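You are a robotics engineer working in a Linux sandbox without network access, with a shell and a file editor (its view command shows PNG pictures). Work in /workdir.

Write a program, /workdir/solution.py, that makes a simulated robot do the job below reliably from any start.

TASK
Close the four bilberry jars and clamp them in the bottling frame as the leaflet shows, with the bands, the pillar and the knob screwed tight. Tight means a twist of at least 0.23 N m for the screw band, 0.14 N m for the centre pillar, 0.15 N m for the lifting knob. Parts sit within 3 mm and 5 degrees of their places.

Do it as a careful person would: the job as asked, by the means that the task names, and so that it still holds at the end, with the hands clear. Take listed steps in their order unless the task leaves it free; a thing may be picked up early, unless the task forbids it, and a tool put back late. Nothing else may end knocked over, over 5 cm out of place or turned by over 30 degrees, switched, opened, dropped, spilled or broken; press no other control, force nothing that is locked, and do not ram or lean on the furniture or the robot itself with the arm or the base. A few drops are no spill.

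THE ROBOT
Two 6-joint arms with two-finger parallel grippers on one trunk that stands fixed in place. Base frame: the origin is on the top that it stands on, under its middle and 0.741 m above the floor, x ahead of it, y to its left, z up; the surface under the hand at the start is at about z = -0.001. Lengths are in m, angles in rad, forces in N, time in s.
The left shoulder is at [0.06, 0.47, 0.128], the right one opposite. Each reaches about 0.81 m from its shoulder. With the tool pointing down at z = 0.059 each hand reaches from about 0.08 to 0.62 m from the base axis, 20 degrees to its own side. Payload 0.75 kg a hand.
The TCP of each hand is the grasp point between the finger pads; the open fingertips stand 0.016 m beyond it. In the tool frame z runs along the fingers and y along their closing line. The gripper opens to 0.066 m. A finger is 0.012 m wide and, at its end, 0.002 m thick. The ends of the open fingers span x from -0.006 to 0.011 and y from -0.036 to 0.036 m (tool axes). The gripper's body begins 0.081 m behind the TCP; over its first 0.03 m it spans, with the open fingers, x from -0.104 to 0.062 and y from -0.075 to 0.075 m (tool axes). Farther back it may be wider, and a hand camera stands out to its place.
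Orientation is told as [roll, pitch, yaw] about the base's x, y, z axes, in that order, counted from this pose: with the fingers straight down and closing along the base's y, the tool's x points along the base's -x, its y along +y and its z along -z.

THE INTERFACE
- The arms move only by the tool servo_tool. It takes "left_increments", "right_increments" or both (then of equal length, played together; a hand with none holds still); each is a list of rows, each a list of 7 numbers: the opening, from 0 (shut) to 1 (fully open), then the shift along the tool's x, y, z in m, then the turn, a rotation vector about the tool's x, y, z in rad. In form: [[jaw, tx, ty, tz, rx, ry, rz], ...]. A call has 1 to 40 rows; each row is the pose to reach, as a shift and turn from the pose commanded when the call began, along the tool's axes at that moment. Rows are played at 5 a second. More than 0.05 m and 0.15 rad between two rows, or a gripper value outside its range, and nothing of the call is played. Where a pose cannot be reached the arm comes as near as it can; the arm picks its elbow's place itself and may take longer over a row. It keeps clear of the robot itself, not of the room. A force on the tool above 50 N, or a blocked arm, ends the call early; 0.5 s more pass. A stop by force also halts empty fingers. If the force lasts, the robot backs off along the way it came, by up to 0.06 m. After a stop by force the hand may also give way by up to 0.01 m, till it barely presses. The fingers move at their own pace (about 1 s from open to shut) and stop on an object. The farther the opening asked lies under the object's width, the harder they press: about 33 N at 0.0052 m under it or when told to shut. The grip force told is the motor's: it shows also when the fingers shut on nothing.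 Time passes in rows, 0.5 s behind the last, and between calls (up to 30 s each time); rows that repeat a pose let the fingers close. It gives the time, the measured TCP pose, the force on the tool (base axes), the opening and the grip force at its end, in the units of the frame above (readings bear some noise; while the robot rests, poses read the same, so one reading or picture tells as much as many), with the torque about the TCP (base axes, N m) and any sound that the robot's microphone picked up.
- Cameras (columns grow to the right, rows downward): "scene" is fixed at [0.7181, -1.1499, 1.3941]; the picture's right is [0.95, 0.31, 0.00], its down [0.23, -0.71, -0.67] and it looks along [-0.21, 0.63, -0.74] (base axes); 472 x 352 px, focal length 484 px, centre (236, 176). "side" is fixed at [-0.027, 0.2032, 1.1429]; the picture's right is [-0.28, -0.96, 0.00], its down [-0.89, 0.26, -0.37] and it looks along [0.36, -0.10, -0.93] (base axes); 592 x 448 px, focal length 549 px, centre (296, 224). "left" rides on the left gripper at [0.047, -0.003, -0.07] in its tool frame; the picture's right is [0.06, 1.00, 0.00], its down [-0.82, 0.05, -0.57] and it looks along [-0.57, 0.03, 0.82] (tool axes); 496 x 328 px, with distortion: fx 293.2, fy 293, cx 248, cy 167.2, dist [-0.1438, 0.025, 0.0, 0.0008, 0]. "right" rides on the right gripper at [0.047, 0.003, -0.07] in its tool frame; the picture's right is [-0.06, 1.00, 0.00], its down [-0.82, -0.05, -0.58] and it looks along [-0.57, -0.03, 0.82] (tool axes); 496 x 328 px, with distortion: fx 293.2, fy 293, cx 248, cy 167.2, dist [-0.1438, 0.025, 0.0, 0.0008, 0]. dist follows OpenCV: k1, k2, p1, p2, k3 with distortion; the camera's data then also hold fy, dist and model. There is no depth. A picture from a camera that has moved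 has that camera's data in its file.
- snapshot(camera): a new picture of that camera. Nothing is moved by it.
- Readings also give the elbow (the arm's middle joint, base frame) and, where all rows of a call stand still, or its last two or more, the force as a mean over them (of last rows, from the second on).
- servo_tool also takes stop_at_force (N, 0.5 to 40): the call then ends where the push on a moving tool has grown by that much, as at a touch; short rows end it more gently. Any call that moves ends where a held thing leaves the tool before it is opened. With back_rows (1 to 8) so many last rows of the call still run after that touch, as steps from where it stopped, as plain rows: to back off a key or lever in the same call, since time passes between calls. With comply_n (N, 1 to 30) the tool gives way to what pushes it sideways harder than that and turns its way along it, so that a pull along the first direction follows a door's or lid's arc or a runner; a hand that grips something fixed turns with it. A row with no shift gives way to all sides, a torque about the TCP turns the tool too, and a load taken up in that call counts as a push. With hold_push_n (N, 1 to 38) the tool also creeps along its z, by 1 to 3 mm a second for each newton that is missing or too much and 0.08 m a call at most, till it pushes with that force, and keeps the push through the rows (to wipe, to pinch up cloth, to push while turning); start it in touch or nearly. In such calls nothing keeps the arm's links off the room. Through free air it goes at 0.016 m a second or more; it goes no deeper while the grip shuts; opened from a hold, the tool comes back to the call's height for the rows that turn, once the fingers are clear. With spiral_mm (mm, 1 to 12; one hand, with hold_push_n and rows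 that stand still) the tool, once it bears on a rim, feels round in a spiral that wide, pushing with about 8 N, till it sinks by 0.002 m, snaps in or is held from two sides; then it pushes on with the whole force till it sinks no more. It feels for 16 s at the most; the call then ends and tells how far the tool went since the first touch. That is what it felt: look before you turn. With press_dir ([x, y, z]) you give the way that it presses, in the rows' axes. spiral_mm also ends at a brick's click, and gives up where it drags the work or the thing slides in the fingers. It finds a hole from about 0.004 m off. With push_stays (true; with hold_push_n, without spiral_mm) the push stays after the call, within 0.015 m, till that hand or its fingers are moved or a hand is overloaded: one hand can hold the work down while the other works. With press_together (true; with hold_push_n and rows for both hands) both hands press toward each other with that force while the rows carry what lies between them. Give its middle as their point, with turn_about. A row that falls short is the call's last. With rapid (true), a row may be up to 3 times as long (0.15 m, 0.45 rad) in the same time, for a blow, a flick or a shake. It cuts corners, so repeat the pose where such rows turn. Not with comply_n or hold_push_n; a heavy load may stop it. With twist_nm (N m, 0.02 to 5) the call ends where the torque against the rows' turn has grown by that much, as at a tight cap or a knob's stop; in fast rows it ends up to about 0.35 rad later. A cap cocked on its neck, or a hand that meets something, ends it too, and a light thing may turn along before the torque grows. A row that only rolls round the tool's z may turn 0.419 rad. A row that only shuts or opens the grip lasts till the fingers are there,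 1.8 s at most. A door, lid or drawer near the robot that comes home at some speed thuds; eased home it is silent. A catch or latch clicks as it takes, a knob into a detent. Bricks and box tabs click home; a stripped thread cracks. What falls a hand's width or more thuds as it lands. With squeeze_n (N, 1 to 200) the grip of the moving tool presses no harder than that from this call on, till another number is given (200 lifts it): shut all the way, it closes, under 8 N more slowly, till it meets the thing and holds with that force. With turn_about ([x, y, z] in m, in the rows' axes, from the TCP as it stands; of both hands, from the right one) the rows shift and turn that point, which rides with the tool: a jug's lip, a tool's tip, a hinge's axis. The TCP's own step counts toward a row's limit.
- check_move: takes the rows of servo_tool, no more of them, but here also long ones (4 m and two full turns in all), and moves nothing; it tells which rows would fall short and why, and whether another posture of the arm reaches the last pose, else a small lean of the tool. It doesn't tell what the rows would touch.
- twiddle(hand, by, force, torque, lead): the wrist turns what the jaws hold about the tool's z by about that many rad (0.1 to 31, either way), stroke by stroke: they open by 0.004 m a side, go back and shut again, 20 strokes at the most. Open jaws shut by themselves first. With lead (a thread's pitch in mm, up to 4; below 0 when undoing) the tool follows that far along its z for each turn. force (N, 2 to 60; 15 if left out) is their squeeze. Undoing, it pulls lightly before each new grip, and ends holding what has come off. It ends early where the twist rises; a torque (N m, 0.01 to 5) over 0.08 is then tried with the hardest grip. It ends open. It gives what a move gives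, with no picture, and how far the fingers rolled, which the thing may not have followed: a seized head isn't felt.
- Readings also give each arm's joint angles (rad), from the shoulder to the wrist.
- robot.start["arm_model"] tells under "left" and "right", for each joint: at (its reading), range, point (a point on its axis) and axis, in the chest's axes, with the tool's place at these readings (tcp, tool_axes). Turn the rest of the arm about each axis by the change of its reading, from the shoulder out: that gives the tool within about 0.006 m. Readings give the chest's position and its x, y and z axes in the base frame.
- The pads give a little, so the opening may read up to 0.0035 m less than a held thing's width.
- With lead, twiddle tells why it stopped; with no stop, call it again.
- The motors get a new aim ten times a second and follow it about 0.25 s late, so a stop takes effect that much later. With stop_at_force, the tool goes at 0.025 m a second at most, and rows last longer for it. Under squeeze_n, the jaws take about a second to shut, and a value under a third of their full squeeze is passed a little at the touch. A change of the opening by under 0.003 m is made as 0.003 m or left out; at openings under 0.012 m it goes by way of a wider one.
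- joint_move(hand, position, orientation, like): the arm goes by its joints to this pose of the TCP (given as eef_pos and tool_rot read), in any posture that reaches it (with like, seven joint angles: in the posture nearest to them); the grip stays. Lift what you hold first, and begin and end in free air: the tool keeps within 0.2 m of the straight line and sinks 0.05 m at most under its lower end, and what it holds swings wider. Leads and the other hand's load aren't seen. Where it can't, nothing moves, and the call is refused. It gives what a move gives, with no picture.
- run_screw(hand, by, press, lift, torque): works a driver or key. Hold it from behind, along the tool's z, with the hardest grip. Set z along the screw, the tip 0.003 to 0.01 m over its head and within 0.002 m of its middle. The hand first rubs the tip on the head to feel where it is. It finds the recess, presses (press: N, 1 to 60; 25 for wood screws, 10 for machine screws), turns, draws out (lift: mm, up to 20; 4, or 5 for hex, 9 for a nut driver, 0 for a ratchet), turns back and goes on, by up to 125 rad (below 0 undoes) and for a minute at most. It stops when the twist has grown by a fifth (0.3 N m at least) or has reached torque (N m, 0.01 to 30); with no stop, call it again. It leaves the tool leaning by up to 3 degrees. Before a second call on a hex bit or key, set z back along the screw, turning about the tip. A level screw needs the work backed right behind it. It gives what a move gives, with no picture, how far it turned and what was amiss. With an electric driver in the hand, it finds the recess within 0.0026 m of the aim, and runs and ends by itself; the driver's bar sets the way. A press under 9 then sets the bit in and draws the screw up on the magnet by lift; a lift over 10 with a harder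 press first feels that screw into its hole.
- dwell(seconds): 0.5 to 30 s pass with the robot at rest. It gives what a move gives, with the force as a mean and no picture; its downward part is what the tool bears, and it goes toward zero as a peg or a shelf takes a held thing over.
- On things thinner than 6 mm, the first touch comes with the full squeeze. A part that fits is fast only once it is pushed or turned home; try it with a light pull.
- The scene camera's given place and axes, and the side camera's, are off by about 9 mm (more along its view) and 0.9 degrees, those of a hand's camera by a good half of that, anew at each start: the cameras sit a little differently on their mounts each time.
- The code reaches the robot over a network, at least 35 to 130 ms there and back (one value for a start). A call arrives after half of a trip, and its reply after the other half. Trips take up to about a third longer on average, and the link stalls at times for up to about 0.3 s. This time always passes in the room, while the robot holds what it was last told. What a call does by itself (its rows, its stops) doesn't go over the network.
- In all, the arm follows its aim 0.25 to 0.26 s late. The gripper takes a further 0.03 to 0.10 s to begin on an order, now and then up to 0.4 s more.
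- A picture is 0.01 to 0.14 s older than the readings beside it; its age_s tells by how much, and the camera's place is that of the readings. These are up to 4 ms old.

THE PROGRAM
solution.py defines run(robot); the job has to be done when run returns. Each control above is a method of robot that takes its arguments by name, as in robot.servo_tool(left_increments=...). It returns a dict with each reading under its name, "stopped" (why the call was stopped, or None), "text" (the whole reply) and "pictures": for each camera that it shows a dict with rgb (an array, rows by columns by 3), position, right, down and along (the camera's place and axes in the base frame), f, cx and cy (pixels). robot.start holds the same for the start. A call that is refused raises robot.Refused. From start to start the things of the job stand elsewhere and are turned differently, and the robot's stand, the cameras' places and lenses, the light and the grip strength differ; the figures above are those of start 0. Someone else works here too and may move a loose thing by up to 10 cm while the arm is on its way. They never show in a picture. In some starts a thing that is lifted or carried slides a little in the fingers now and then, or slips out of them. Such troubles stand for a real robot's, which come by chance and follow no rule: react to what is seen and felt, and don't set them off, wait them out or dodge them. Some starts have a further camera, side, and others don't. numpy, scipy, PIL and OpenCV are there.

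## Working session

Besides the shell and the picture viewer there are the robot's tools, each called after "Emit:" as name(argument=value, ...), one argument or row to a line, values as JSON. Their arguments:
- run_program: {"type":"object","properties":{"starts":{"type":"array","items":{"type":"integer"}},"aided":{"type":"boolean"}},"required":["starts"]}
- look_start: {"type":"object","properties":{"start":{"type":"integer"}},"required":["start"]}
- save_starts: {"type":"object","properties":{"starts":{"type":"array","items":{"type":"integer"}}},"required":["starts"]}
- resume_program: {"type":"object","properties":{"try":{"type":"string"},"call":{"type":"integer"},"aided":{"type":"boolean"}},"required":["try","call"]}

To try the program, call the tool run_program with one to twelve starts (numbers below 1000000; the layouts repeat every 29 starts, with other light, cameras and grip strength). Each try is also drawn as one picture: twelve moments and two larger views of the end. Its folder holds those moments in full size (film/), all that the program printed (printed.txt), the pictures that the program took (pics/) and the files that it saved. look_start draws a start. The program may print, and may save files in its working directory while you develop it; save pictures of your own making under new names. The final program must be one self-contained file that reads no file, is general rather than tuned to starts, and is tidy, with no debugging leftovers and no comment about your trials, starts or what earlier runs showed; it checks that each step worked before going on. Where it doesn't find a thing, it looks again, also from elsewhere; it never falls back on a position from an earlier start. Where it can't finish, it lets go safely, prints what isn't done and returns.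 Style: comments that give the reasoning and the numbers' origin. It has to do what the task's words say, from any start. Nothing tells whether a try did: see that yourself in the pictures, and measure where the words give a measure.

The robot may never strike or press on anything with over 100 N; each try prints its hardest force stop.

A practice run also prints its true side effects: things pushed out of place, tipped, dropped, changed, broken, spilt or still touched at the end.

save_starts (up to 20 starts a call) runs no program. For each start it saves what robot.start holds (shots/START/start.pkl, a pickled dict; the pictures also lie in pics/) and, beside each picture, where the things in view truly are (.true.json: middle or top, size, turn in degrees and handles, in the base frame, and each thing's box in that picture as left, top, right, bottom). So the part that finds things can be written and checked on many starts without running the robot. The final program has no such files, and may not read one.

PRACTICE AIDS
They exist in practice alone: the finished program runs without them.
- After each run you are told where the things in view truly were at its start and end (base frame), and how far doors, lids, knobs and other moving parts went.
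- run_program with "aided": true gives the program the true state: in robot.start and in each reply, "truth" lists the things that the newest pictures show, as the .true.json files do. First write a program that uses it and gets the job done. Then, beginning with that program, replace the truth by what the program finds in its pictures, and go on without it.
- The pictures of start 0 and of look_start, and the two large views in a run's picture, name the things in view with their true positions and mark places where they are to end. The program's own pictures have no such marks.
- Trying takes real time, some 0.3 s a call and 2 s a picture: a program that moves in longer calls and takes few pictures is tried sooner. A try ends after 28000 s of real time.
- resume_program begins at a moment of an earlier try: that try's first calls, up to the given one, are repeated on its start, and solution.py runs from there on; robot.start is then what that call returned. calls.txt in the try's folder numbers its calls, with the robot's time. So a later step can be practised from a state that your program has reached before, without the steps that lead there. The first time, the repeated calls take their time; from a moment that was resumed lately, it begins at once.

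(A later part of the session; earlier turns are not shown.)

View /workdir/tmp/a.png

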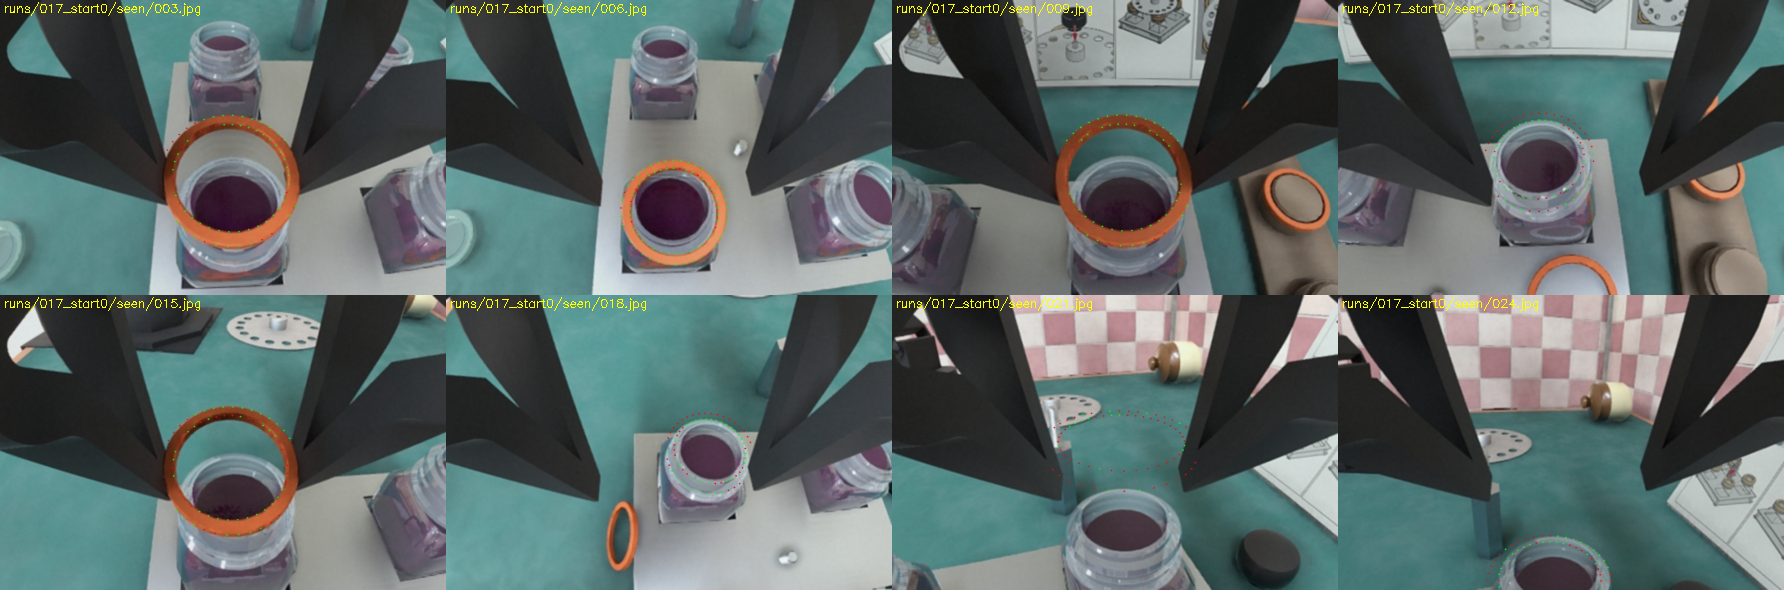

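```bash
cd /workdir && wc -l src/*.py x/*.py && cat src/a_geom.py src/b_arm.py
```

```text
  147 src/a_geom.py
  244 src/b_arm.py
  122 src/c_shapes.py
  174 src/d_view.py
   69 src/e_calib.py
   84 src/f_find.py
  140 src/g_scene.py
   92 src/h_plan.py
   91 src/i_job.py
   82 x/base0.py
   46 x/dev.py
   26 x/e1.py
   29 x/e2.py
   20 x/e3.py
   15 x/e4.py
   18 x/e5.py
   44 x/e6.py
    3 x/r.py
   47 x/vis0.py
 1493 total
"""Closes four bilberry jars and clamps them in the bottling frame.

The leaflet's order is kept: jars, sealing rings, glass discs, screw bands, centre pillar,
keeper plate, lifting knob.

The arms' readings are off by degrees and the fits are about a millimetre wide, so the hand
cameras do the measuring:
  1. Both hands look over the table. Those pictures find the parts and the free room, and
     they calibrate each arm (joint offsets, sag, camera mount) and the table's height.
  2. Each part is looked at again from close by before it is taken, then in the fingers
     together with the frame before it is set in, and once more after it is let go.
Lengths are in m, angles in rad, forces in N.
"""
import itertools
from collections import namedtuple

import cv2
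import numpy as np
from scipy import ndimage
from scipy.optimize import lsq_linear
from scipy.spatial.transform import Rotation


class Trouble(Exception):
    """A step did not work; the message says which and how."""


# ----------------------------------------------------------------------------------------
# Geometry and kinematics
# ----------------------------------------------------------------------------------------

UP = np.array([0.0, 0.0, 1.0])
DOWN = np.diag([-1.0, 1.0, -1.0])  # the tool's axes at roll = pitch = yaw = 0


def rotation(vector):
    return Rotation.from_rotvec(np.reshape(vector, (-1, 3))).as_matrix().reshape(np.shape(vector) + (3,))


def rotation_vector(matrix):
    return Rotation.from_matrix(matrix).as_rotvec()


def about_z(angle):
    return rotation(np.multiply.outer(angle, [0.0, 0.0, 1.0]))


def about_y(angle):
    return rotation(np.multiply.outer(angle, [0.0, 1.0, 0.0]))


def wrap(angle, period=2 * np.pi):
    return (angle + period / 2) % period - period / 2


def norm(vectors):
    return np.linalg.norm(vectors, axis=-1)


def unit(vectors):
    return vectors / np.maximum(norm(vectors), 1e-12)[..., None]


def bearing(vector):
    return np.arctan2(vector[..., 1], vector[..., 0])


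def carried(offset):
    """Turns a shift and turn about one point into the same motion about a point `offset` away."""
    matrix = np.eye(6)
    matrix[:3, 3:] = np.cross(np.eye(3), offset).T
    return matrix


def tool_axes(yaw, lean=0.0):
    """Fingers down, closing line level; with lean > 0 they point ahead, along the yaw."""
    return about_z(yaw) @ about_y(-lean) @ DOWN


def yaw_of(axes):
    return np.arctan2(-axes[0, 1], axes[1, 1])


class Links:
    """One arm's kinematics, in angles of its own that are alike for both arms: waist,
    shoulder (0 upright), elbow (0 straight), forearm roll, wrist pitch, wrist roll."""

    REAL = [0, 1, 3, 4, 5, 6]  # the third of the seven readings belongs to no joint

    def __init__(self, model, chest):
        points = np.array(model["point"])[self.REAL] + chest
        self.shoulder, elbow, wrist = points[1], points[2], points[4]
        upper, fore = elbow - self.shoulder, wrist - elbow
        hand = np.array(model["tcp"]) + chest - wrist
        self.lengths = norm(np.array([upper, fore, hand]))
        axes = np.array(model["axis"])[self.REAL]
        self.signs = np.sign([axes[0, 2], 1, 1, axes[3] @ fore, 1, axes[5] @ hand])
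        # The upper arm is cranked: it is not upright when the shoulder reads zero.
        crank = np.arctan2(upper @ np.cross(axes[1], UP), upper[2]) - model["at"][1]
        self.zero = np.array([0, crank, -crank, 0, 0, 0])
        self.low, self.high = np.sort([self.angles(end) for end in np.transpose(model["range"])], 0)

    def angles(self, readings):
        return np.array(readings)[self.REAL] * self.signs + self.zero

    def chain(self, angles):
        """The elbow, the wrist, the TCP, the tool's axes and the six joints' axes."""
        a = np.moveaxis(np.asarray(angles), -1, 0)
        waist = about_z(a[0])
        fore = waist @ about_y(a[1] + a[2])
        rolled = fore @ about_z(a[3])
        tool = rolled @ about_y(a[4]) @ about_z(a[5])
        elbow = self.shoulder + self.lengths[0] * (waist @ about_y(a[1]))[..., 2]
        wrist = elbow + self.lengths[1] * fore[..., 2]
        tcp = wrist + self.lengths[2] * tool[..., 2]
        axes = [waist[..., 2], waist[..., 1], waist[..., 1], fore[..., 2], rolled[..., 1], tool[..., 2]]
        return elbow, wrist, tcp, tool, np.stack(axes, -2)

    def pose(self, angles):
        return self.chain(angles)[2:4]

    def jacobian(self, angles):
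        """Shift of the TCP and turn of the tool (rows) for each joint (columns)."""
        elbow, wrist, tcp, _, axes = self.chain(angles)
        pivots = np.array([self.shoulder, self.shoulder, elbow, wrist, wrist, wrist])
        return np.vstack([np.cross(axes, tcp - pivots).T, axes.T])

    def levers(self, angles):
        """Gravity's lever at each joint, the weight taken to sit in the gripper's body."""
        elbow, wrist, tcp, _, axes = self.chain(angles)
        pivots = np.array([self.shoulder, self.shoulder, elbow, wrist, wrist, wrist])
        return -np.cross(axes, (wrist + tcp) / 2 - pivots)[:, 2]

    def solve(self, tcp, axes):
        """The elbow-up angles for poses; out of reach, the elbow comes out straight."""
        upper, fore, hand = self.lengths
        wrist = tcp - hand * axes[..., 2] - self.shoulder
        waist = bearing(wrist)
        elbow = np.arccos(np.clip((norm(wrist) ** 2 - upper**2 - fore**2) / (2 * upper * fore), -1, 1))
        shoulder = np.arctan2(norm(wrist[..., :2]), wrist[..., 2]) - np.arctan2(
            fore * np.sin(elbow), upper + fore * np.cos(elbow))
        rest = np.swapaxes(about_z(waist) @ about_y(shoulder + elbow), -1, -2) @ axes
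        return np.stack([waist, shoulder, elbow, np.arctan2(rest[..., 1, 2], rest[..., 0, 2]),
                         np.arccos(np.clip(rest[..., 2, 2], -1, 1)),
                         np.arctan2(rest[..., 2, 1], -rest[..., 2, 0])], -1)


# ----------------------------------------------------------------------------------------
# Moving an arm
# ----------------------------------------------------------------------------------------

OPEN = 0.066  # the gripper's full opening
TIP = 0.016  # the fingertips stand this far beyond the TCP


class Lag:
    """How far a joint's command has to lie beyond the angle at which it is to rest.

    Gravity pulls each joint below its command and friction holds it back against the way it
    last went; at the stretched shoulder the two ways lie 0.045 rad (25 mm) apart. The first
    guesses below are this kind of arm's; a Kalman filter for each joint rescales them from
    every free move and keeps a drifting rest, which also takes up a load's weight.
    """

    SAG = np.array([0, -0.057, -0.016, 0, 0, 0])  # rad per m of gravity's lever
    PLAY = np.array([0.003, 0.009, 0.008, 0.003, 0.006, 0.003])  # half of friction's band
    PLAY_PER_LEVER = np.array([0, 0.026, 0, 0, 0, 0])
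    SCATTER = 0.004  # of the place where a joint comes to rest

    def __init__(self):
        self.state = np.tile([0.0, 1.0, 1.0], (6, 1))  # rest, factor of SAG, factor of PLAY
        self.spread = np.tile(np.diag([0.002**2, 0.3**2, 0.4**2]), (6, 1, 1))

    def terms(self, levers, way):
        play = self.PLAY + self.PLAY_PER_LEVER * abs(levers)
        return np.stack([np.ones(6), self.SAG * levers, way * play], 1)

    def expected(self, levers, way):
        return (self.terms(levers, way) * self.state).sum(1)

    def loosen(self, by):
        self.spread[:, 0, 0] += np.square(by)

    def learn(self, levers, way, lag, moved):
        self.loosen((self.SAG != 0) * min(0.0005 + 0.01 * abs(moved).max(), 0.002) + 0.0002)
        terms = self.terms(levers, way)
        for j in np.flatnonzero((abs(way) > 0.99) & (moved * way > 0.002)):
            pull = self.spread[j] @ terms[j]
            gain = pull / (terms[j] @ pull + self.SCATTER**2)
            self.state[j] += gain * np.clip(lag[j] - terms[j] @ self.state[j], -0.015, 0.015)
            self.spread[j] -= np.outer(gain, pull)


class Arm:
    """One arm. Poses given to it and read from it are true ones, as far as calibrated."""

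    def __init__(self, robot, name):
        self.robot, self.name = robot, name
        self.links = Links(robot.start["arm_model"][name], np.array(robot.start["chest position"]))
        self.side = np.sign(self.links.shoulder[1])
        # The joints' offsets (6), the foot's shift and turn (6), the camera's shift and turn (6).
        self.errors = np.zeros(18)
        self.lag, self.way = Lag(), np.zeros(6)
        self.opening, self.squeeze = OPEN, None
        self.read(robot.start)
        self.command = self.read_pose
        self.command_known = False
        picture = robot.start["pictures"][name]
        tcp, axes = self.read_pose
        camera = np.column_stack([picture[axis] for axis in ("right", "down", "along")])
        self.told_mount = axes.T @ (picture["position"] - tcp), rotation(rotation_vector(axes.T @ camera))

    def read(self, reply):
        def value(key):
            return np.array(reply[f"{self.name}_{key}"])

        self.read_pose = value("eef_pos"), Rotation.from_euler("xyz", value("tool_rot")).as_matrix() @ DOWN
        self.angles = self.links.angles(value("joint angles"))
        self.force, self.moment = value("wrist_force"), value("moment")
        self.width, self.grip = float(value("gripper_width")), float(value("grasp_force"))

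    def true_pose(self, angles, read_pose):
        """The pose reading is finer than the angles, so it is corrected, not replaced."""
        (ideal, real), (ideal_axes, real_axes) = self.links.pose([angles, angles + self.errors[:6]])
        shoulder, tilt = self.links.shoulder, rotation(self.errors[9:12])
        return (shoulder + self.errors[6:9] + tilt @ (read_pose[0] + real - ideal - shoulder),
                tilt @ real_axes @ ideal_axes.T @ read_pose[1])

    @property
    def tcp(self):
        return self.true_pose(self.angles, self.read_pose)[0]

    @property
    def axes(self):
        return self.true_pose(self.angles, self.read_pose)[1]

    @property
    def tool(self):
        return Thing(None, self.tcp, self.axes)

    def mount(self):
        """The camera's place and axes in the tool frame."""
        return self.told_mount[0] + self.errors[12:15], rotation(self.errors[15:]) @ self.told_mount[1]

    def bearing_to(self, point):
        return bearing(point[:2] - self.links.shoulder[:2])

    def angles_for(self, tcp, axes):
        """The readings at which the tool truly has this pose."""
        shoulder, tilt = self.links.shoulder, rotation(self.errors[9:12])
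        return self.links.solve(shoulder + (tcp - shoulder - self.errors[6:9]) @ tilt, tilt.T @ axes) - self.errors[:6]

    def reaches(self, tcp, axes):
        """Whether poses lie inside the joints' ranges, with elbow and wrist not quite straight."""
        angles = self.angles_for(tcp, axes)
        inside = ((angles > self.links.low + 0.05) & (angles < self.links.high - 0.05)).all(-1)
        return inside & (angles[..., 2] + min(self.errors[2], 0) > 0.15) & (angles[..., 4] > 0.3)

    def within_reach(self, tcp, axes, elbow=0.3):
        """The place drawn toward the shoulder, as far as it takes to keep the elbow this bent."""
        upper, fore, hand = self.links.lengths
        wrist = tcp - hand * axes[..., 2] - self.links.shoulder - self.errors[6:9]
        most = np.sqrt(upper**2 + fore**2 + 2 * upper * fore * np.cos(elbow) - wrist[..., 2] ** 2)
        return tcp - unit(wrist * [1, 1, 0]) * np.maximum(norm(wrist[..., :2]) - most, 0)[..., None]

    def polar_pose(self, inward, radius, height, lean=0.0, turn=0.0):
        """A pose told from the shoulder; its angles count toward the other arm."""
        angle = -self.side * inward
        place = self.links.shoulder * [1, 1, 0] + [radius * np.cos(angle), radius * np.sin(angle), height]
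        return place, tool_axes(angle - self.side * turn, lean)

    def play(self, poses, **options):
        """Commands raw poses as rows. Returns why the robot stopped early, or None."""
        if self.squeeze:
            options["squeeze_n"] = self.squeeze
        for first in range(0, len(poses), 40):
            part = poses[first:first + 40]
            place, axes = self.command
            rows = [[float(np.clip(self.opening / OPEN, 0, 1)), *(axes.T @ (p - place)).tolist(),
                     *rotation_vector(axes.T @ a).tolist()] for p, a in part]
            reply = self.robot.servo_tool(**{f"{self.name}_increments": rows}, **options)
            self.read(reply)
            if reply["stopped"]:
                # After a stop the robot commands about the pose that it has reached.
                self.command, self.command_known = self.read_pose, False
                return reply["stopped"]
            self.command = part[-1]
        return None

    def follow(self, path, free=True, extra=0.0, **options):
        """Goes through joint readings, each commanded ahead by its lag and by `extra`."""
        begin = before = self.angles
        poses = [self.command]
        for angles in path:
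            self.way = np.clip(self.way + (angles - before) / 0.001, -1, 1)
            before = angles
            command = angles + self.lag.expected(self.links.levers(angles), self.way) + extra
            command[2] = max(command[2], 0.08)  # a straight elbow could flip over
            poses += between(poses[-1], self.links.pose(command), 0.048, 0.145)
        stopped = self.play(poses[1:] + poses[-1:], **options)
        if free and not stopped:
            self.lag.learn(self.links.levers(self.angles), self.way, command - self.angles, self.angles - begin)
        return stopped

    def nudge(self, changes, **options):
        """Moves the joints by small changes. Whatever lag or push they have now is kept."""
        lag = self.links.solve(*self.command) - self.angles
        return self.follow(self.angles + changes, False, lag - self.lag.expected(self.links.levers(self.angles), self.way),
                           **options)

    def motion_at(self, point):
        """How each joint shifts a point of the tool (given in the tool frame) and turns it."""
        return carried(self.axes @ point) @ self.links.jacobian(self.angles + self.errors[:6])

    def creep(self, tcp, axes, point, step=0.002):
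        """A short, exact move further down, which brings `point` of the tool where this pose has it.

        No joint with much friction turns back, for that would miss by a millimetre or two;
        the wrist makes up for it, at the price of a slight tilt.
        """
        weights = np.array([1, 1, 0.3, 0.01, 0.01, 0.01])
        miss = np.concatenate([tcp + axes @ point - self.tool.at(point), rotation_vector(axes @ self.axes.T)])
        sticky, free = np.array([0, 1, 1, 0, 1, 0]) * self.way, np.array([1e-6, 1, 1, 1, 1, 1])
        change = lsq_linear(weights[:, None] * self.motion_at(point), weights * miss,
                            (-free * (sticky <= 0), free * (sticky >= 0)), "bvls", 1e-14).x
        rows = int(norm(miss[:3]) / step) + 1
        return self.nudge(np.arange(1, rows + 1)[:, None] / rows * change)

    def stir(self, point, radii, sink=0.0):
        """Lets a point of the tool circle with these radii, six rows a turn, while it sinks.
        The wrist alone does the circling."""
        motion, count = self.motion_at(point), np.arange(1, len(radii) + 1)
        changes = count[:, None] / len(radii) * np.linalg.solve(motion, [0, 0, -sink, 0, 0, 0])
        circling = np.array(radii)[:, None] * about_z(count * np.pi / 3)[..., 0]
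        changes[:, 3:] += circling @ np.linalg.inv(motion[[0, 1, 5], 3:]).T
        return self.nudge(changes)

    def go(self, poses, **options):
        return self.follow([self.angles_for(*pose) for pose in poses], **options)

    def line(self, tcp, axes, step=0.02, **options):
        """Goes straight to a pose, by `step` in each fifth of a second."""
        return self.go(between((self.tcp, self.axes), (tcp, axes), step, 0.13), **options)

    def arc(self, start, end):
        """The way between two poses round the shoulder, on which no joint passes its end."""
        places, axes = (np.array(pair) for pair in zip(start, end))
        angles, offsets = self.angles_for(places, axes), places - self.links.shoulder
        polar = np.column_stack([bearing(offsets), norm(offsets[:, :2]), offsets[:, 2]])
        yaws = angles[:, 0] - angles[:, 5]
        tilts = about_z(-yaws) @ axes
        tilting = rotation_vector(tilts[1] @ tilts[0].T)
        length = norm((polar[1] - polar[0]) * [polar[:, 1].max(), 1, 1])
        count = int(max(length / 0.035, (abs(yaws[1] - yaws[0]) + norm(tilting)) / 0.13)) + 1
        poses = []
        for share in np.arange(1, count + 1) / count:
            angle, radius, height = polar[0] + share * (polar[1] - polar[0])
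            place = self.links.shoulder + [radius * np.cos(angle), radius * np.sin(angle), height]
            poses.append((place, about_z(yaws[0] + share * (yaws[1] - yaws[0])) @ rotation(share * tilting) @ tilts[0]))
        return poses

    def fix_command(self):
        """Rows count from the commanded pose, which no reading tells; a joint move sets it."""
        place, axes = self.links.pose(self.angles + self.lag.expected(self.links.levers(self.angles), 0))
        try:
            reply = self.robot.joint_move(hand=self.name, position=place.tolist(),
                                          orientation=Rotation.from_matrix(axes @ DOWN).as_euler("xyz").tolist())
        except self.robot.Refused:
            self.lag.loosen(0.005)
            return
        self.read(reply)
        self.command_known = not reply["stopped"]
        self.command = (place, axes) if self.command_known else self.read_pose

    def relax(self):
        """Commands each joint to the middle of friction's band, where it neither pushes nor creeps."""
        self.way = np.zeros(6)
        self.follow([self.angles], free=False)

    def set_fingers(self, opening, squeeze=None):
        self.opening, self.squeeze = opening, squeeze or self.squeeze
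        self.play([self.command] * 2)


def between(start, end, step, turn):
    """Evenly spaced poses after `start` up to `end`, no farther apart than step and turn."""
    shift, turning = end[0] - start[0], rotation_vector(start[1].T @ end[1])
    count = int(max(norm(shift) / step, norm(turning) / turn)) + 1
    return [(start[0] + s * shift, start[1] @ rotation(s * turning)) for s in np.arange(1, count + 1) / count]
```

```bash
cd /workdir && cat src/c_shapes.py src/d_view.py
```

```text
# ----------------------------------------------------------------------------------------
# The parts' shapes
# ----------------------------------------------------------------------------------------

MM = 0.001
NEAR, FAR, WHOLE = 1, -1, 0  # the half of a rim that shows as an edge, seen from the camera


def circle(radius, count=40):
    """Points of an outline (mm) and their outward normals."""
    normals = about_z(np.arange(count) * 2 * np.pi / count)[:, :2, 0]
    return radius * normals, normals


def flats(half, length, count, sides=4, middle=(0, 0)):
    """The same for the straight stretches of a regular polygon."""
    turns = about_z(np.arange(sides) * 2 * np.pi / sides)[:, None, :2]
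    points = half * turns[..., 0] + np.linspace(-0.5, 0.5, count)[:, None] * length * turns[..., 1]
    return points.reshape(-1, 2) + middle, np.repeat(turns[:, 0, :, 0], count, 0)


def rounded_square(half, corner):
    points, normals = circle(corner)
    return points + (half - corner) * np.sign(normals.round(6)), normals


class Shape:
    """A kind of part, told in mm from the middle of its top face.

    `rims` are (outline, depth under the top, visible half); `walls` are (outline, from depth,
    to depth) and give the two upright edges of the silhouette. As an obstacle it is a prism
    of this `width` and `height` with rounded corners; a stud may stand `above` it.
    """

    def __init__(self, name, width, height, rims=(), walls=(), sides=0, corner=None, above=0):
        self.name, self.rims, self.walls, self.sides = name, rims, walls, sides
        self.width, self.height, self.above = width * MM, height * MM, above * MM
        self.corner = corner * MM if corner else self.width / 2

    def edges(self, eye):
        """Points on the edges that show from `eye`, and the edges' directions there."""
        points, tangents = [], []
        for (outline, normals), depth, half in self.rims:
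            facing = (unit(eye[:2] / MM - outline) * normals).sum(1)
            shown = (facing * half > 0.1) | (half == WHOLE)
            points.append(np.column_stack([outline, np.full(len(outline), -depth)])[shown])
            tangents.append(np.cross(UP, np.pad(normals, [(0, 0), (0, 1)]))[shown])
        for (outline, _), upper, lower in self.walls:
            if norm(eye[:2] / MM) > 1.3 * norm(outline).max():
                aside = wrap(bearing(eye[:2] / MM - outline) - bearing(eye))
                for corner in outline[[aside.argmin(), aside.argmax()]]:
                    depths = np.arange(upper + 2, lower - 1, 4)
                    points.append(np.column_stack([np.tile(corner, (len(depths), 1)), -depths]))
                    tangents.append(np.tile(UP, (len(depths), 1)))
        return np.vstack(points) * MM, np.vstack(tangents)


# The sizes are read off close pictures of the parts.
POCKETS = [(x, y) for x in (-56, 56) for y in (-56, 56)]
FRAME = Shape("bottling frame", 200, 32, sides=4, corner=2,
              rims=[(flats(100, 190, 32), 0, WHOLE), (flats(100, 170, 8), 28, NEAR)]
              + [(flats(26.6, 46, 8, middle=pocket), 0.3, WHOLE) for pocket in POCKETS])
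JAR = Shape("jar", 52, 81, sides=4, corner=11.5,
            rims=[(circle(16.8), 0.5, WHOLE), (circle(22.5), 4, FAR), (circle(16.6), 11.7, FAR),
                  (circle(24.5), 16.4, NEAR), (flats(26, 26, 8), 79, NEAR), (flats(22.8, 30, 8), 76.3, NEAR),
                  (flats(25.8, 28, 6), 26, FAR)],
            walls=[(rounded_square(26, 11.5), 28, 76), (rounded_square(22.7, 6.5), 28, 76)])
RING = Shape("sealing ring", 47, 3.5,
             rims=[(circle(23.65), 0, FAR), (circle(23.6), 3.4, NEAR), (circle(19.6), 0.2, WHOLE)])
DISC = Shape("glass disc", 46, 12, rims=[(circle(23.25), 0.4, FAR), (circle(22.9), 5.3, NEAR)])
BAND = Shape("screw band", 53, 20, rims=[(circle(25.4), 0.2, FAR), (circle(17.55), 0, WHOLE)],
             walls=[(circle(25.75), 0, 20)])
PILLAR = Shape("centre pillar", 22, 62, sides=6, above=33,
               rims=[(flats(11.1, 8, 4, 6), 0, WHOLE), (flats(11.1, 8, 4, 6), 62, NEAR), (circle(3.3, 12), -33, FAR)],
               walls=[(flats(11.1, 12.8, 2, 6), 0, 62), (circle(3.5), -30, -2)])
PLATE = Shape("keeper plate", 176, 22,
              rims=[(circle(13.8), 0.3, WHOLE), (circle(4.1, 16), 0, WHOLE), (circle(88, 80), 19, WHOLE)])
KNOB = Shape("lifting knob", 38, 25,
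             rims=[(circle(18.6), 0.7, FAR), (circle(18.3), 15.4, NEAR), (circle(17.6), 0, NEAR)],
             walls=[(circle(18.8), 1, 16)])
SPOT = Shape("seat", 1, 1)  # a pocket's floor, or the foot of the frame's stud
RACK = Shape("ring rack", 96, 12)  # the stretch of the rack's board round one peg


class Thing:
    """A part with its pose: the middle of its top face, and its axes."""

    def __init__(self, shape, top, axes=np.eye(3)):
        self.shape, self.top, self.axes = shape, np.array(top, float), axes

    def moved(self, twist):
        return Thing(self.shape, self.top + twist[:3], rotation(twist[3:]) @ self.axes)

    def at(self, points):
        return self.top + np.asarray(points) @ self.axes.T

    def inside(self, other):
        """Another thing as told from this one."""
        return Thing(other.shape, (other.top - self.top) @ self.axes, self.axes.T @ other.axes)

    def outside(self, other):
        """The reverse of `inside`."""
        return Thing(other.shape, self.at(other.top), self.axes @ other.axes)

    def become(self, other):
        self.top, self.axes = other.top, other.axes

    def gap(self, points):
        """How far points lie beside it, seen from above."""
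        straight = self.shape.width / 2 - self.shape.corner
        local = abs((points - self.top)[..., :2] @ self.axes[:2, :2]) - straight
        return norm(np.maximum(local, 0)) + np.minimum(local.max(-1), 0) - self.shape.corner

    def hides(self, points, eye, margin=MM):
        """Whether the lines of sight to these points pass through it."""
        sight, offset = eye - points, (self.top - points)[..., :2]
        heights = self.top[2] + np.array([-self.shape.height, self.shape.above])
        first, last = (np.clip((z - points[..., 2]) / sight[..., 2], 0, 1) for z in heights)
        nearest = np.clip((offset * sight[..., :2]).sum(-1) / (norm(sight[..., :2]) ** 2 + 1e-9), first, last)
        return (last > first) & (self.gap(points + nearest[..., None] * sight) < margin)


# ----------------------------------------------------------------------------------------
# Measuring in a picture
# ----------------------------------------------------------------------------------------

# The corners of a finger's outline as its camera sees it: tool axes, y from the pad outward.
FINGER = np.array([[15, 15.4, -15], [9, 0.3, 16.8], [-1, -0.1, 15.9], [-18.1, 4.75, -30]]) * MM
EDGE_NOISE = 0.3  # pixels


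def sample(image, pixels):
    """The image at fractional pixels, which come as an array of rows."""
    return cv2.remap(image, np.ascontiguousarray(pixels, np.float32), None, cv2.INTER_LINEAR,
                     borderMode=cv2.BORDER_REPLICATE)


class Fingers:
    """The two fingers as a shape that can be looked for, to tell where the camera sits."""

    def __init__(self, width):
        self.outlines = np.array([(FINGER + [0, width / 2, 0]) * [1, side, 1] for side in (1, -1)])

    def edges(self, _eye):
        sides = np.diff(self.outlines, axis=1)[:, :, None]
        points = self.outlines[:, :-1, None] + np.linspace(0.12, 0.88, 12)[:, None] * sides
        return points.reshape(-1, 3), unit(np.broadcast_to(sides, points.shape).reshape(-1, 3))


class View:
    """A picture of a hand camera, with what its arm read at that moment."""

    def __init__(self, arm, picture):
        self.arm, self.angles, self.read_pose, self.width = arm, arm.angles, arm.read_pose, arm.width
        # The lens data count from a pixel's corner, arrays from its middle.
        self.lens = np.array([[picture["f"], 0, picture["cx"] - 0.5],
                              [0, picture.get("fy", picture["f"]), picture["cy"] - 0.5], [0, 0, 1]])
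        self.distortion = np.array(picture.get("dist", np.zeros(5)), float)
        self.image = cv2.GaussianBlur(np.asarray(picture["rgb"], np.float32), (0, 0), 0.7)
        slopes = [cv2.Sobel(self.image, cv2.CV_32F, *order, scale=1 / 8) for order in ((1, 0), (0, 1))]
        squares = (slopes[0] + 1j * slopes[1]) ** 2
        power = abs(squares).sum(2)
        # Twice the angle of each edge's normal, as a vector whose length is 1 on the crest of a
        # clear edge and falls to 0 beside it and in the grain, which the median power measures.
        doubled = squares.sum(2) / (cv2.dilate(power, np.ones((3, 3))) + 6 * np.median(power))
        self.grooves = np.dstack([doubled.real, doubled.imag]).astype(np.float32)
        self.wobble = np.zeros(6)  # what the calibration leaves of this one pose's error
        self.update()

    def update(self):
        tcp, tool = self.arm.true_pose(self.angles, self.read_pose)
        self.tcp, self.tool = tcp + self.wobble[:3], rotation(self.wobble[3:]) @ tool
        shift, turn = self.arm.mount()
        self.eye, self.axes = self.tcp + self.tool @ shift, self.tool @ turn

    def project(self, points):
        local = (points - self.eye) @ self.axes
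        x, y = np.moveaxis(np.clip(local[..., :2] / np.maximum(local[..., 2:], 1e-3), -1.6, 1.6), -1, 0)
        k1, k2, p1, p2, k3 = self.distortion
        r2 = x * x + y * y
        radial = 1 + r2 * (k1 + r2 * (k2 + r2 * k3)) + 2 * (p1 * y + p2 * x)
        return np.stack([x * radial + p2 * r2, y * radial + p1 * r2], -1) * np.diag(self.lens)[:2] + self.lens[:2, 2]

    def rays(self, pixels):
        """Lines of sight in the camera's axes."""
        flat = cv2.undistortPointsIter(pixels.reshape(-1, 1, 2), self.lens, self.distortion, None, None,
                                       (cv2.TERM_CRITERIA_COUNT, 20, 0))
        return unit(np.column_stack([flat[:, 0], np.ones(len(flat))]))

    def shows(self, points, others=()):
        """Whether points lie in the picture, and neither behind a finger nor behind `others`."""
        pixels = self.project(points)
        shown = ((pixels > 3) & (pixels < np.array(self.image.shape[1::-1]) - 4)).all(-1)
        local, eye = (points - self.tcp) @ self.tool, self.arm.mount()[0]
        sight = unit(local - eye)
        for side, outline in zip((1, -1), Fingers(self.width).outlines - eye):
            outward = side * unit(np.cross(outline[:-1], outline[1:]))
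            shown &= (sight @ outward.T > 0.012).any(-1) | (side * local[..., 1] < self.width / 2 - MM)
        for other in others:
            shown &= ~other.hides(points, self.eye)
        return shown

    def normals(self, points, tangents):
        """The pixels of edge points, and the edges' normals in the picture."""
        pixels = self.project(points)
        return pixels, unit(self.project(points + 1e-4 * tangents) - pixels)[..., ::-1] * [1, -1]

    def edges_near(self, pixels, normals, window):
        """For each point the best edge on its normal within `window` pixels, and its clearness."""
        steps = np.arange(-window - 1, window + 1.1, 0.5)
        line, along = pixels[:, None] + steps[:, None] * normals[:, None], normals[:, None, ::-1] * [1, -1]
        colours = np.mean([sample(self.image, line + k * along) for k in (-1.2, 0, 1.2)], 0)
        slope = norm(colours[:, 2:] - colours[:, :-2])
        before, here, after = slope[:, :-2], slope[:, 1:-1], slope[:, 2:]
        clear = np.maximum(agreement(sample(self.grooves, line[:, 2:-2]), normals[:, None]), 0)
        clear *= (here >= before) & (here > after)
        pick = np.arange(len(line)), (clear * here**0.3 * np.exp(-(steps[2:-2] / window) ** 2)).argmax(1)
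        summit = 0.25 * (before - after)[pick] / np.minimum((before - 2 * here + after)[pick], -1e-6)
        return pixels + (steps[2:-2][pick[1]] + np.clip(summit, -0.5, 0.5))[:, None] * normals, clear[pick]


def agreement(grooves, normals):
    """1 on a clear edge with this normal, -1 on one across it, 0 on a plain."""
    x, y = np.moveaxis(normals, -1, 0)
    return grooves[..., 0] * (x * x - y * y) + grooves[..., 1] * 2 * x * y


class Sighting:
    """A shape fitted to the edges of one picture.

    `spread` tells how far the guess may be off: shifts and turns, along `axes`. The result is
    `thing`; `seen` is the share of its edges in view, `support` the share of those found.
    """

    def __init__(self, view, guess, spread, others=(), axes=np.eye(3)):
        self.view, self.guess, self.others = view, guess, others
        self.freedom = np.kron(np.eye(2), axes) * spread
        self.thing, self.support = guess, 0.0
        self.trace(guess)
        if len(self.points) > 15:
            self.settle(self.search())

    def trace(self, thing):
        points, tangents = thing.shape.edges((self.view.eye - thing.top) @ thing.axes)
        shown = self.view.shows(thing.at(points), self.others)
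        self.points, self.tangents, self.seen = points[shown], tangents[shown], shown.mean()

    def search(self):
        """Breeds poses: the best of a random lot have offspring ever nearer to them."""
        view, guess, random = self.view, self.guess, np.random.default_rng(0)
        reach = norm(self.freedom[:3]).max() * view.lens[0, 0] / norm(guess.top - view.eye)
        lot = random.normal(size=(1200, 6))
        lot[0] = 0
        for step in (0.45, 0.25, 0.12, 0.06, 0.02, 0):
            grooves = cv2.GaussianBlur(view.grooves, (0, 0), np.clip(reach * step / 4, 0.5, 4))
            twists, every = lot @ self.freedom.T, 1 + len(self.points) // 90
            turns = np.swapaxes(rotation(twists[:, 3:]) @ guess.axes, 1, 2)
            pixels, normals = view.normals(guess.top + twists[:, None, :3] + self.points[::every] @ turns,
                                           self.tangents[::every] @ turns)
            match = agreement(sample(grooves, pixels), normals).mean(1)
            best = lot[np.argsort(-match * np.exp(-0.01 * (lot**2).sum(1)))[:20]]
            lot = np.vstack([best, np.repeat(best, 20, 0) + step * random.normal(size=(400, 6))])
            # Round edges outvote the faint ones that tell a jar's turn, so that is tried anew.
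            lot[20::3, 5] = random.normal(size=134)
        return best[0]

    def settle(self, state):
        """Least squares on the nearest edges, with ever less patience for strays."""
        for window in (4, 3, 2, 1.5, 1.5):
            self.thing = self.guess.moved(self.freedom @ state)
            self.trace(self.thing)
            if len(self.points) < 8:
                return
            pixels, normals = self.view.normals(self.thing.at(self.points), self.tangents @ self.thing.axes.T)
            found, self.clear = self.view.edges_near(pixels, normals, window)
            # Each edge is kept as the plane through it and the camera.
            self.planes = unit(np.cross(self.view.rays(found), self.view.rays(found + normals[:, ::-1] * [1, -1])))
            for _ in range(3):
                misses, slopes, weights = self.equations(self.thing, window / 4)
                slopes = slopes @ self.freedom
                state = state - np.linalg.solve((slopes.T * weights) @ slopes + np.eye(6),
                                                (slopes.T * weights) @ misses + state)
                self.thing = self.guess.moved(self.freedom @ state)
        self.support = np.mean((abs(misses) < 0.9) & (self.clear > 0.25))

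    def equations(self, thing, patience):
        """How far each edge is missed (pixels), how that changes as the thing moves, and weights."""
        offsets, planes = self.points @ thing.axes.T, self.planes @ self.view.axes.T
        sight = thing.top + offsets - self.view.eye
        planes = planes * (self.view.lens[0, 0] / norm(sight))[:, None]
        misses = (planes * sight).sum(1)
        # Neighbouring points err alike, so four of them count as one.
        weights = self.clear / (1 + (misses / patience) ** 2) / (4 * EDGE_NOISE**2)
        return misses, np.hstack([planes, np.cross(offsets, planes)]), weights
```

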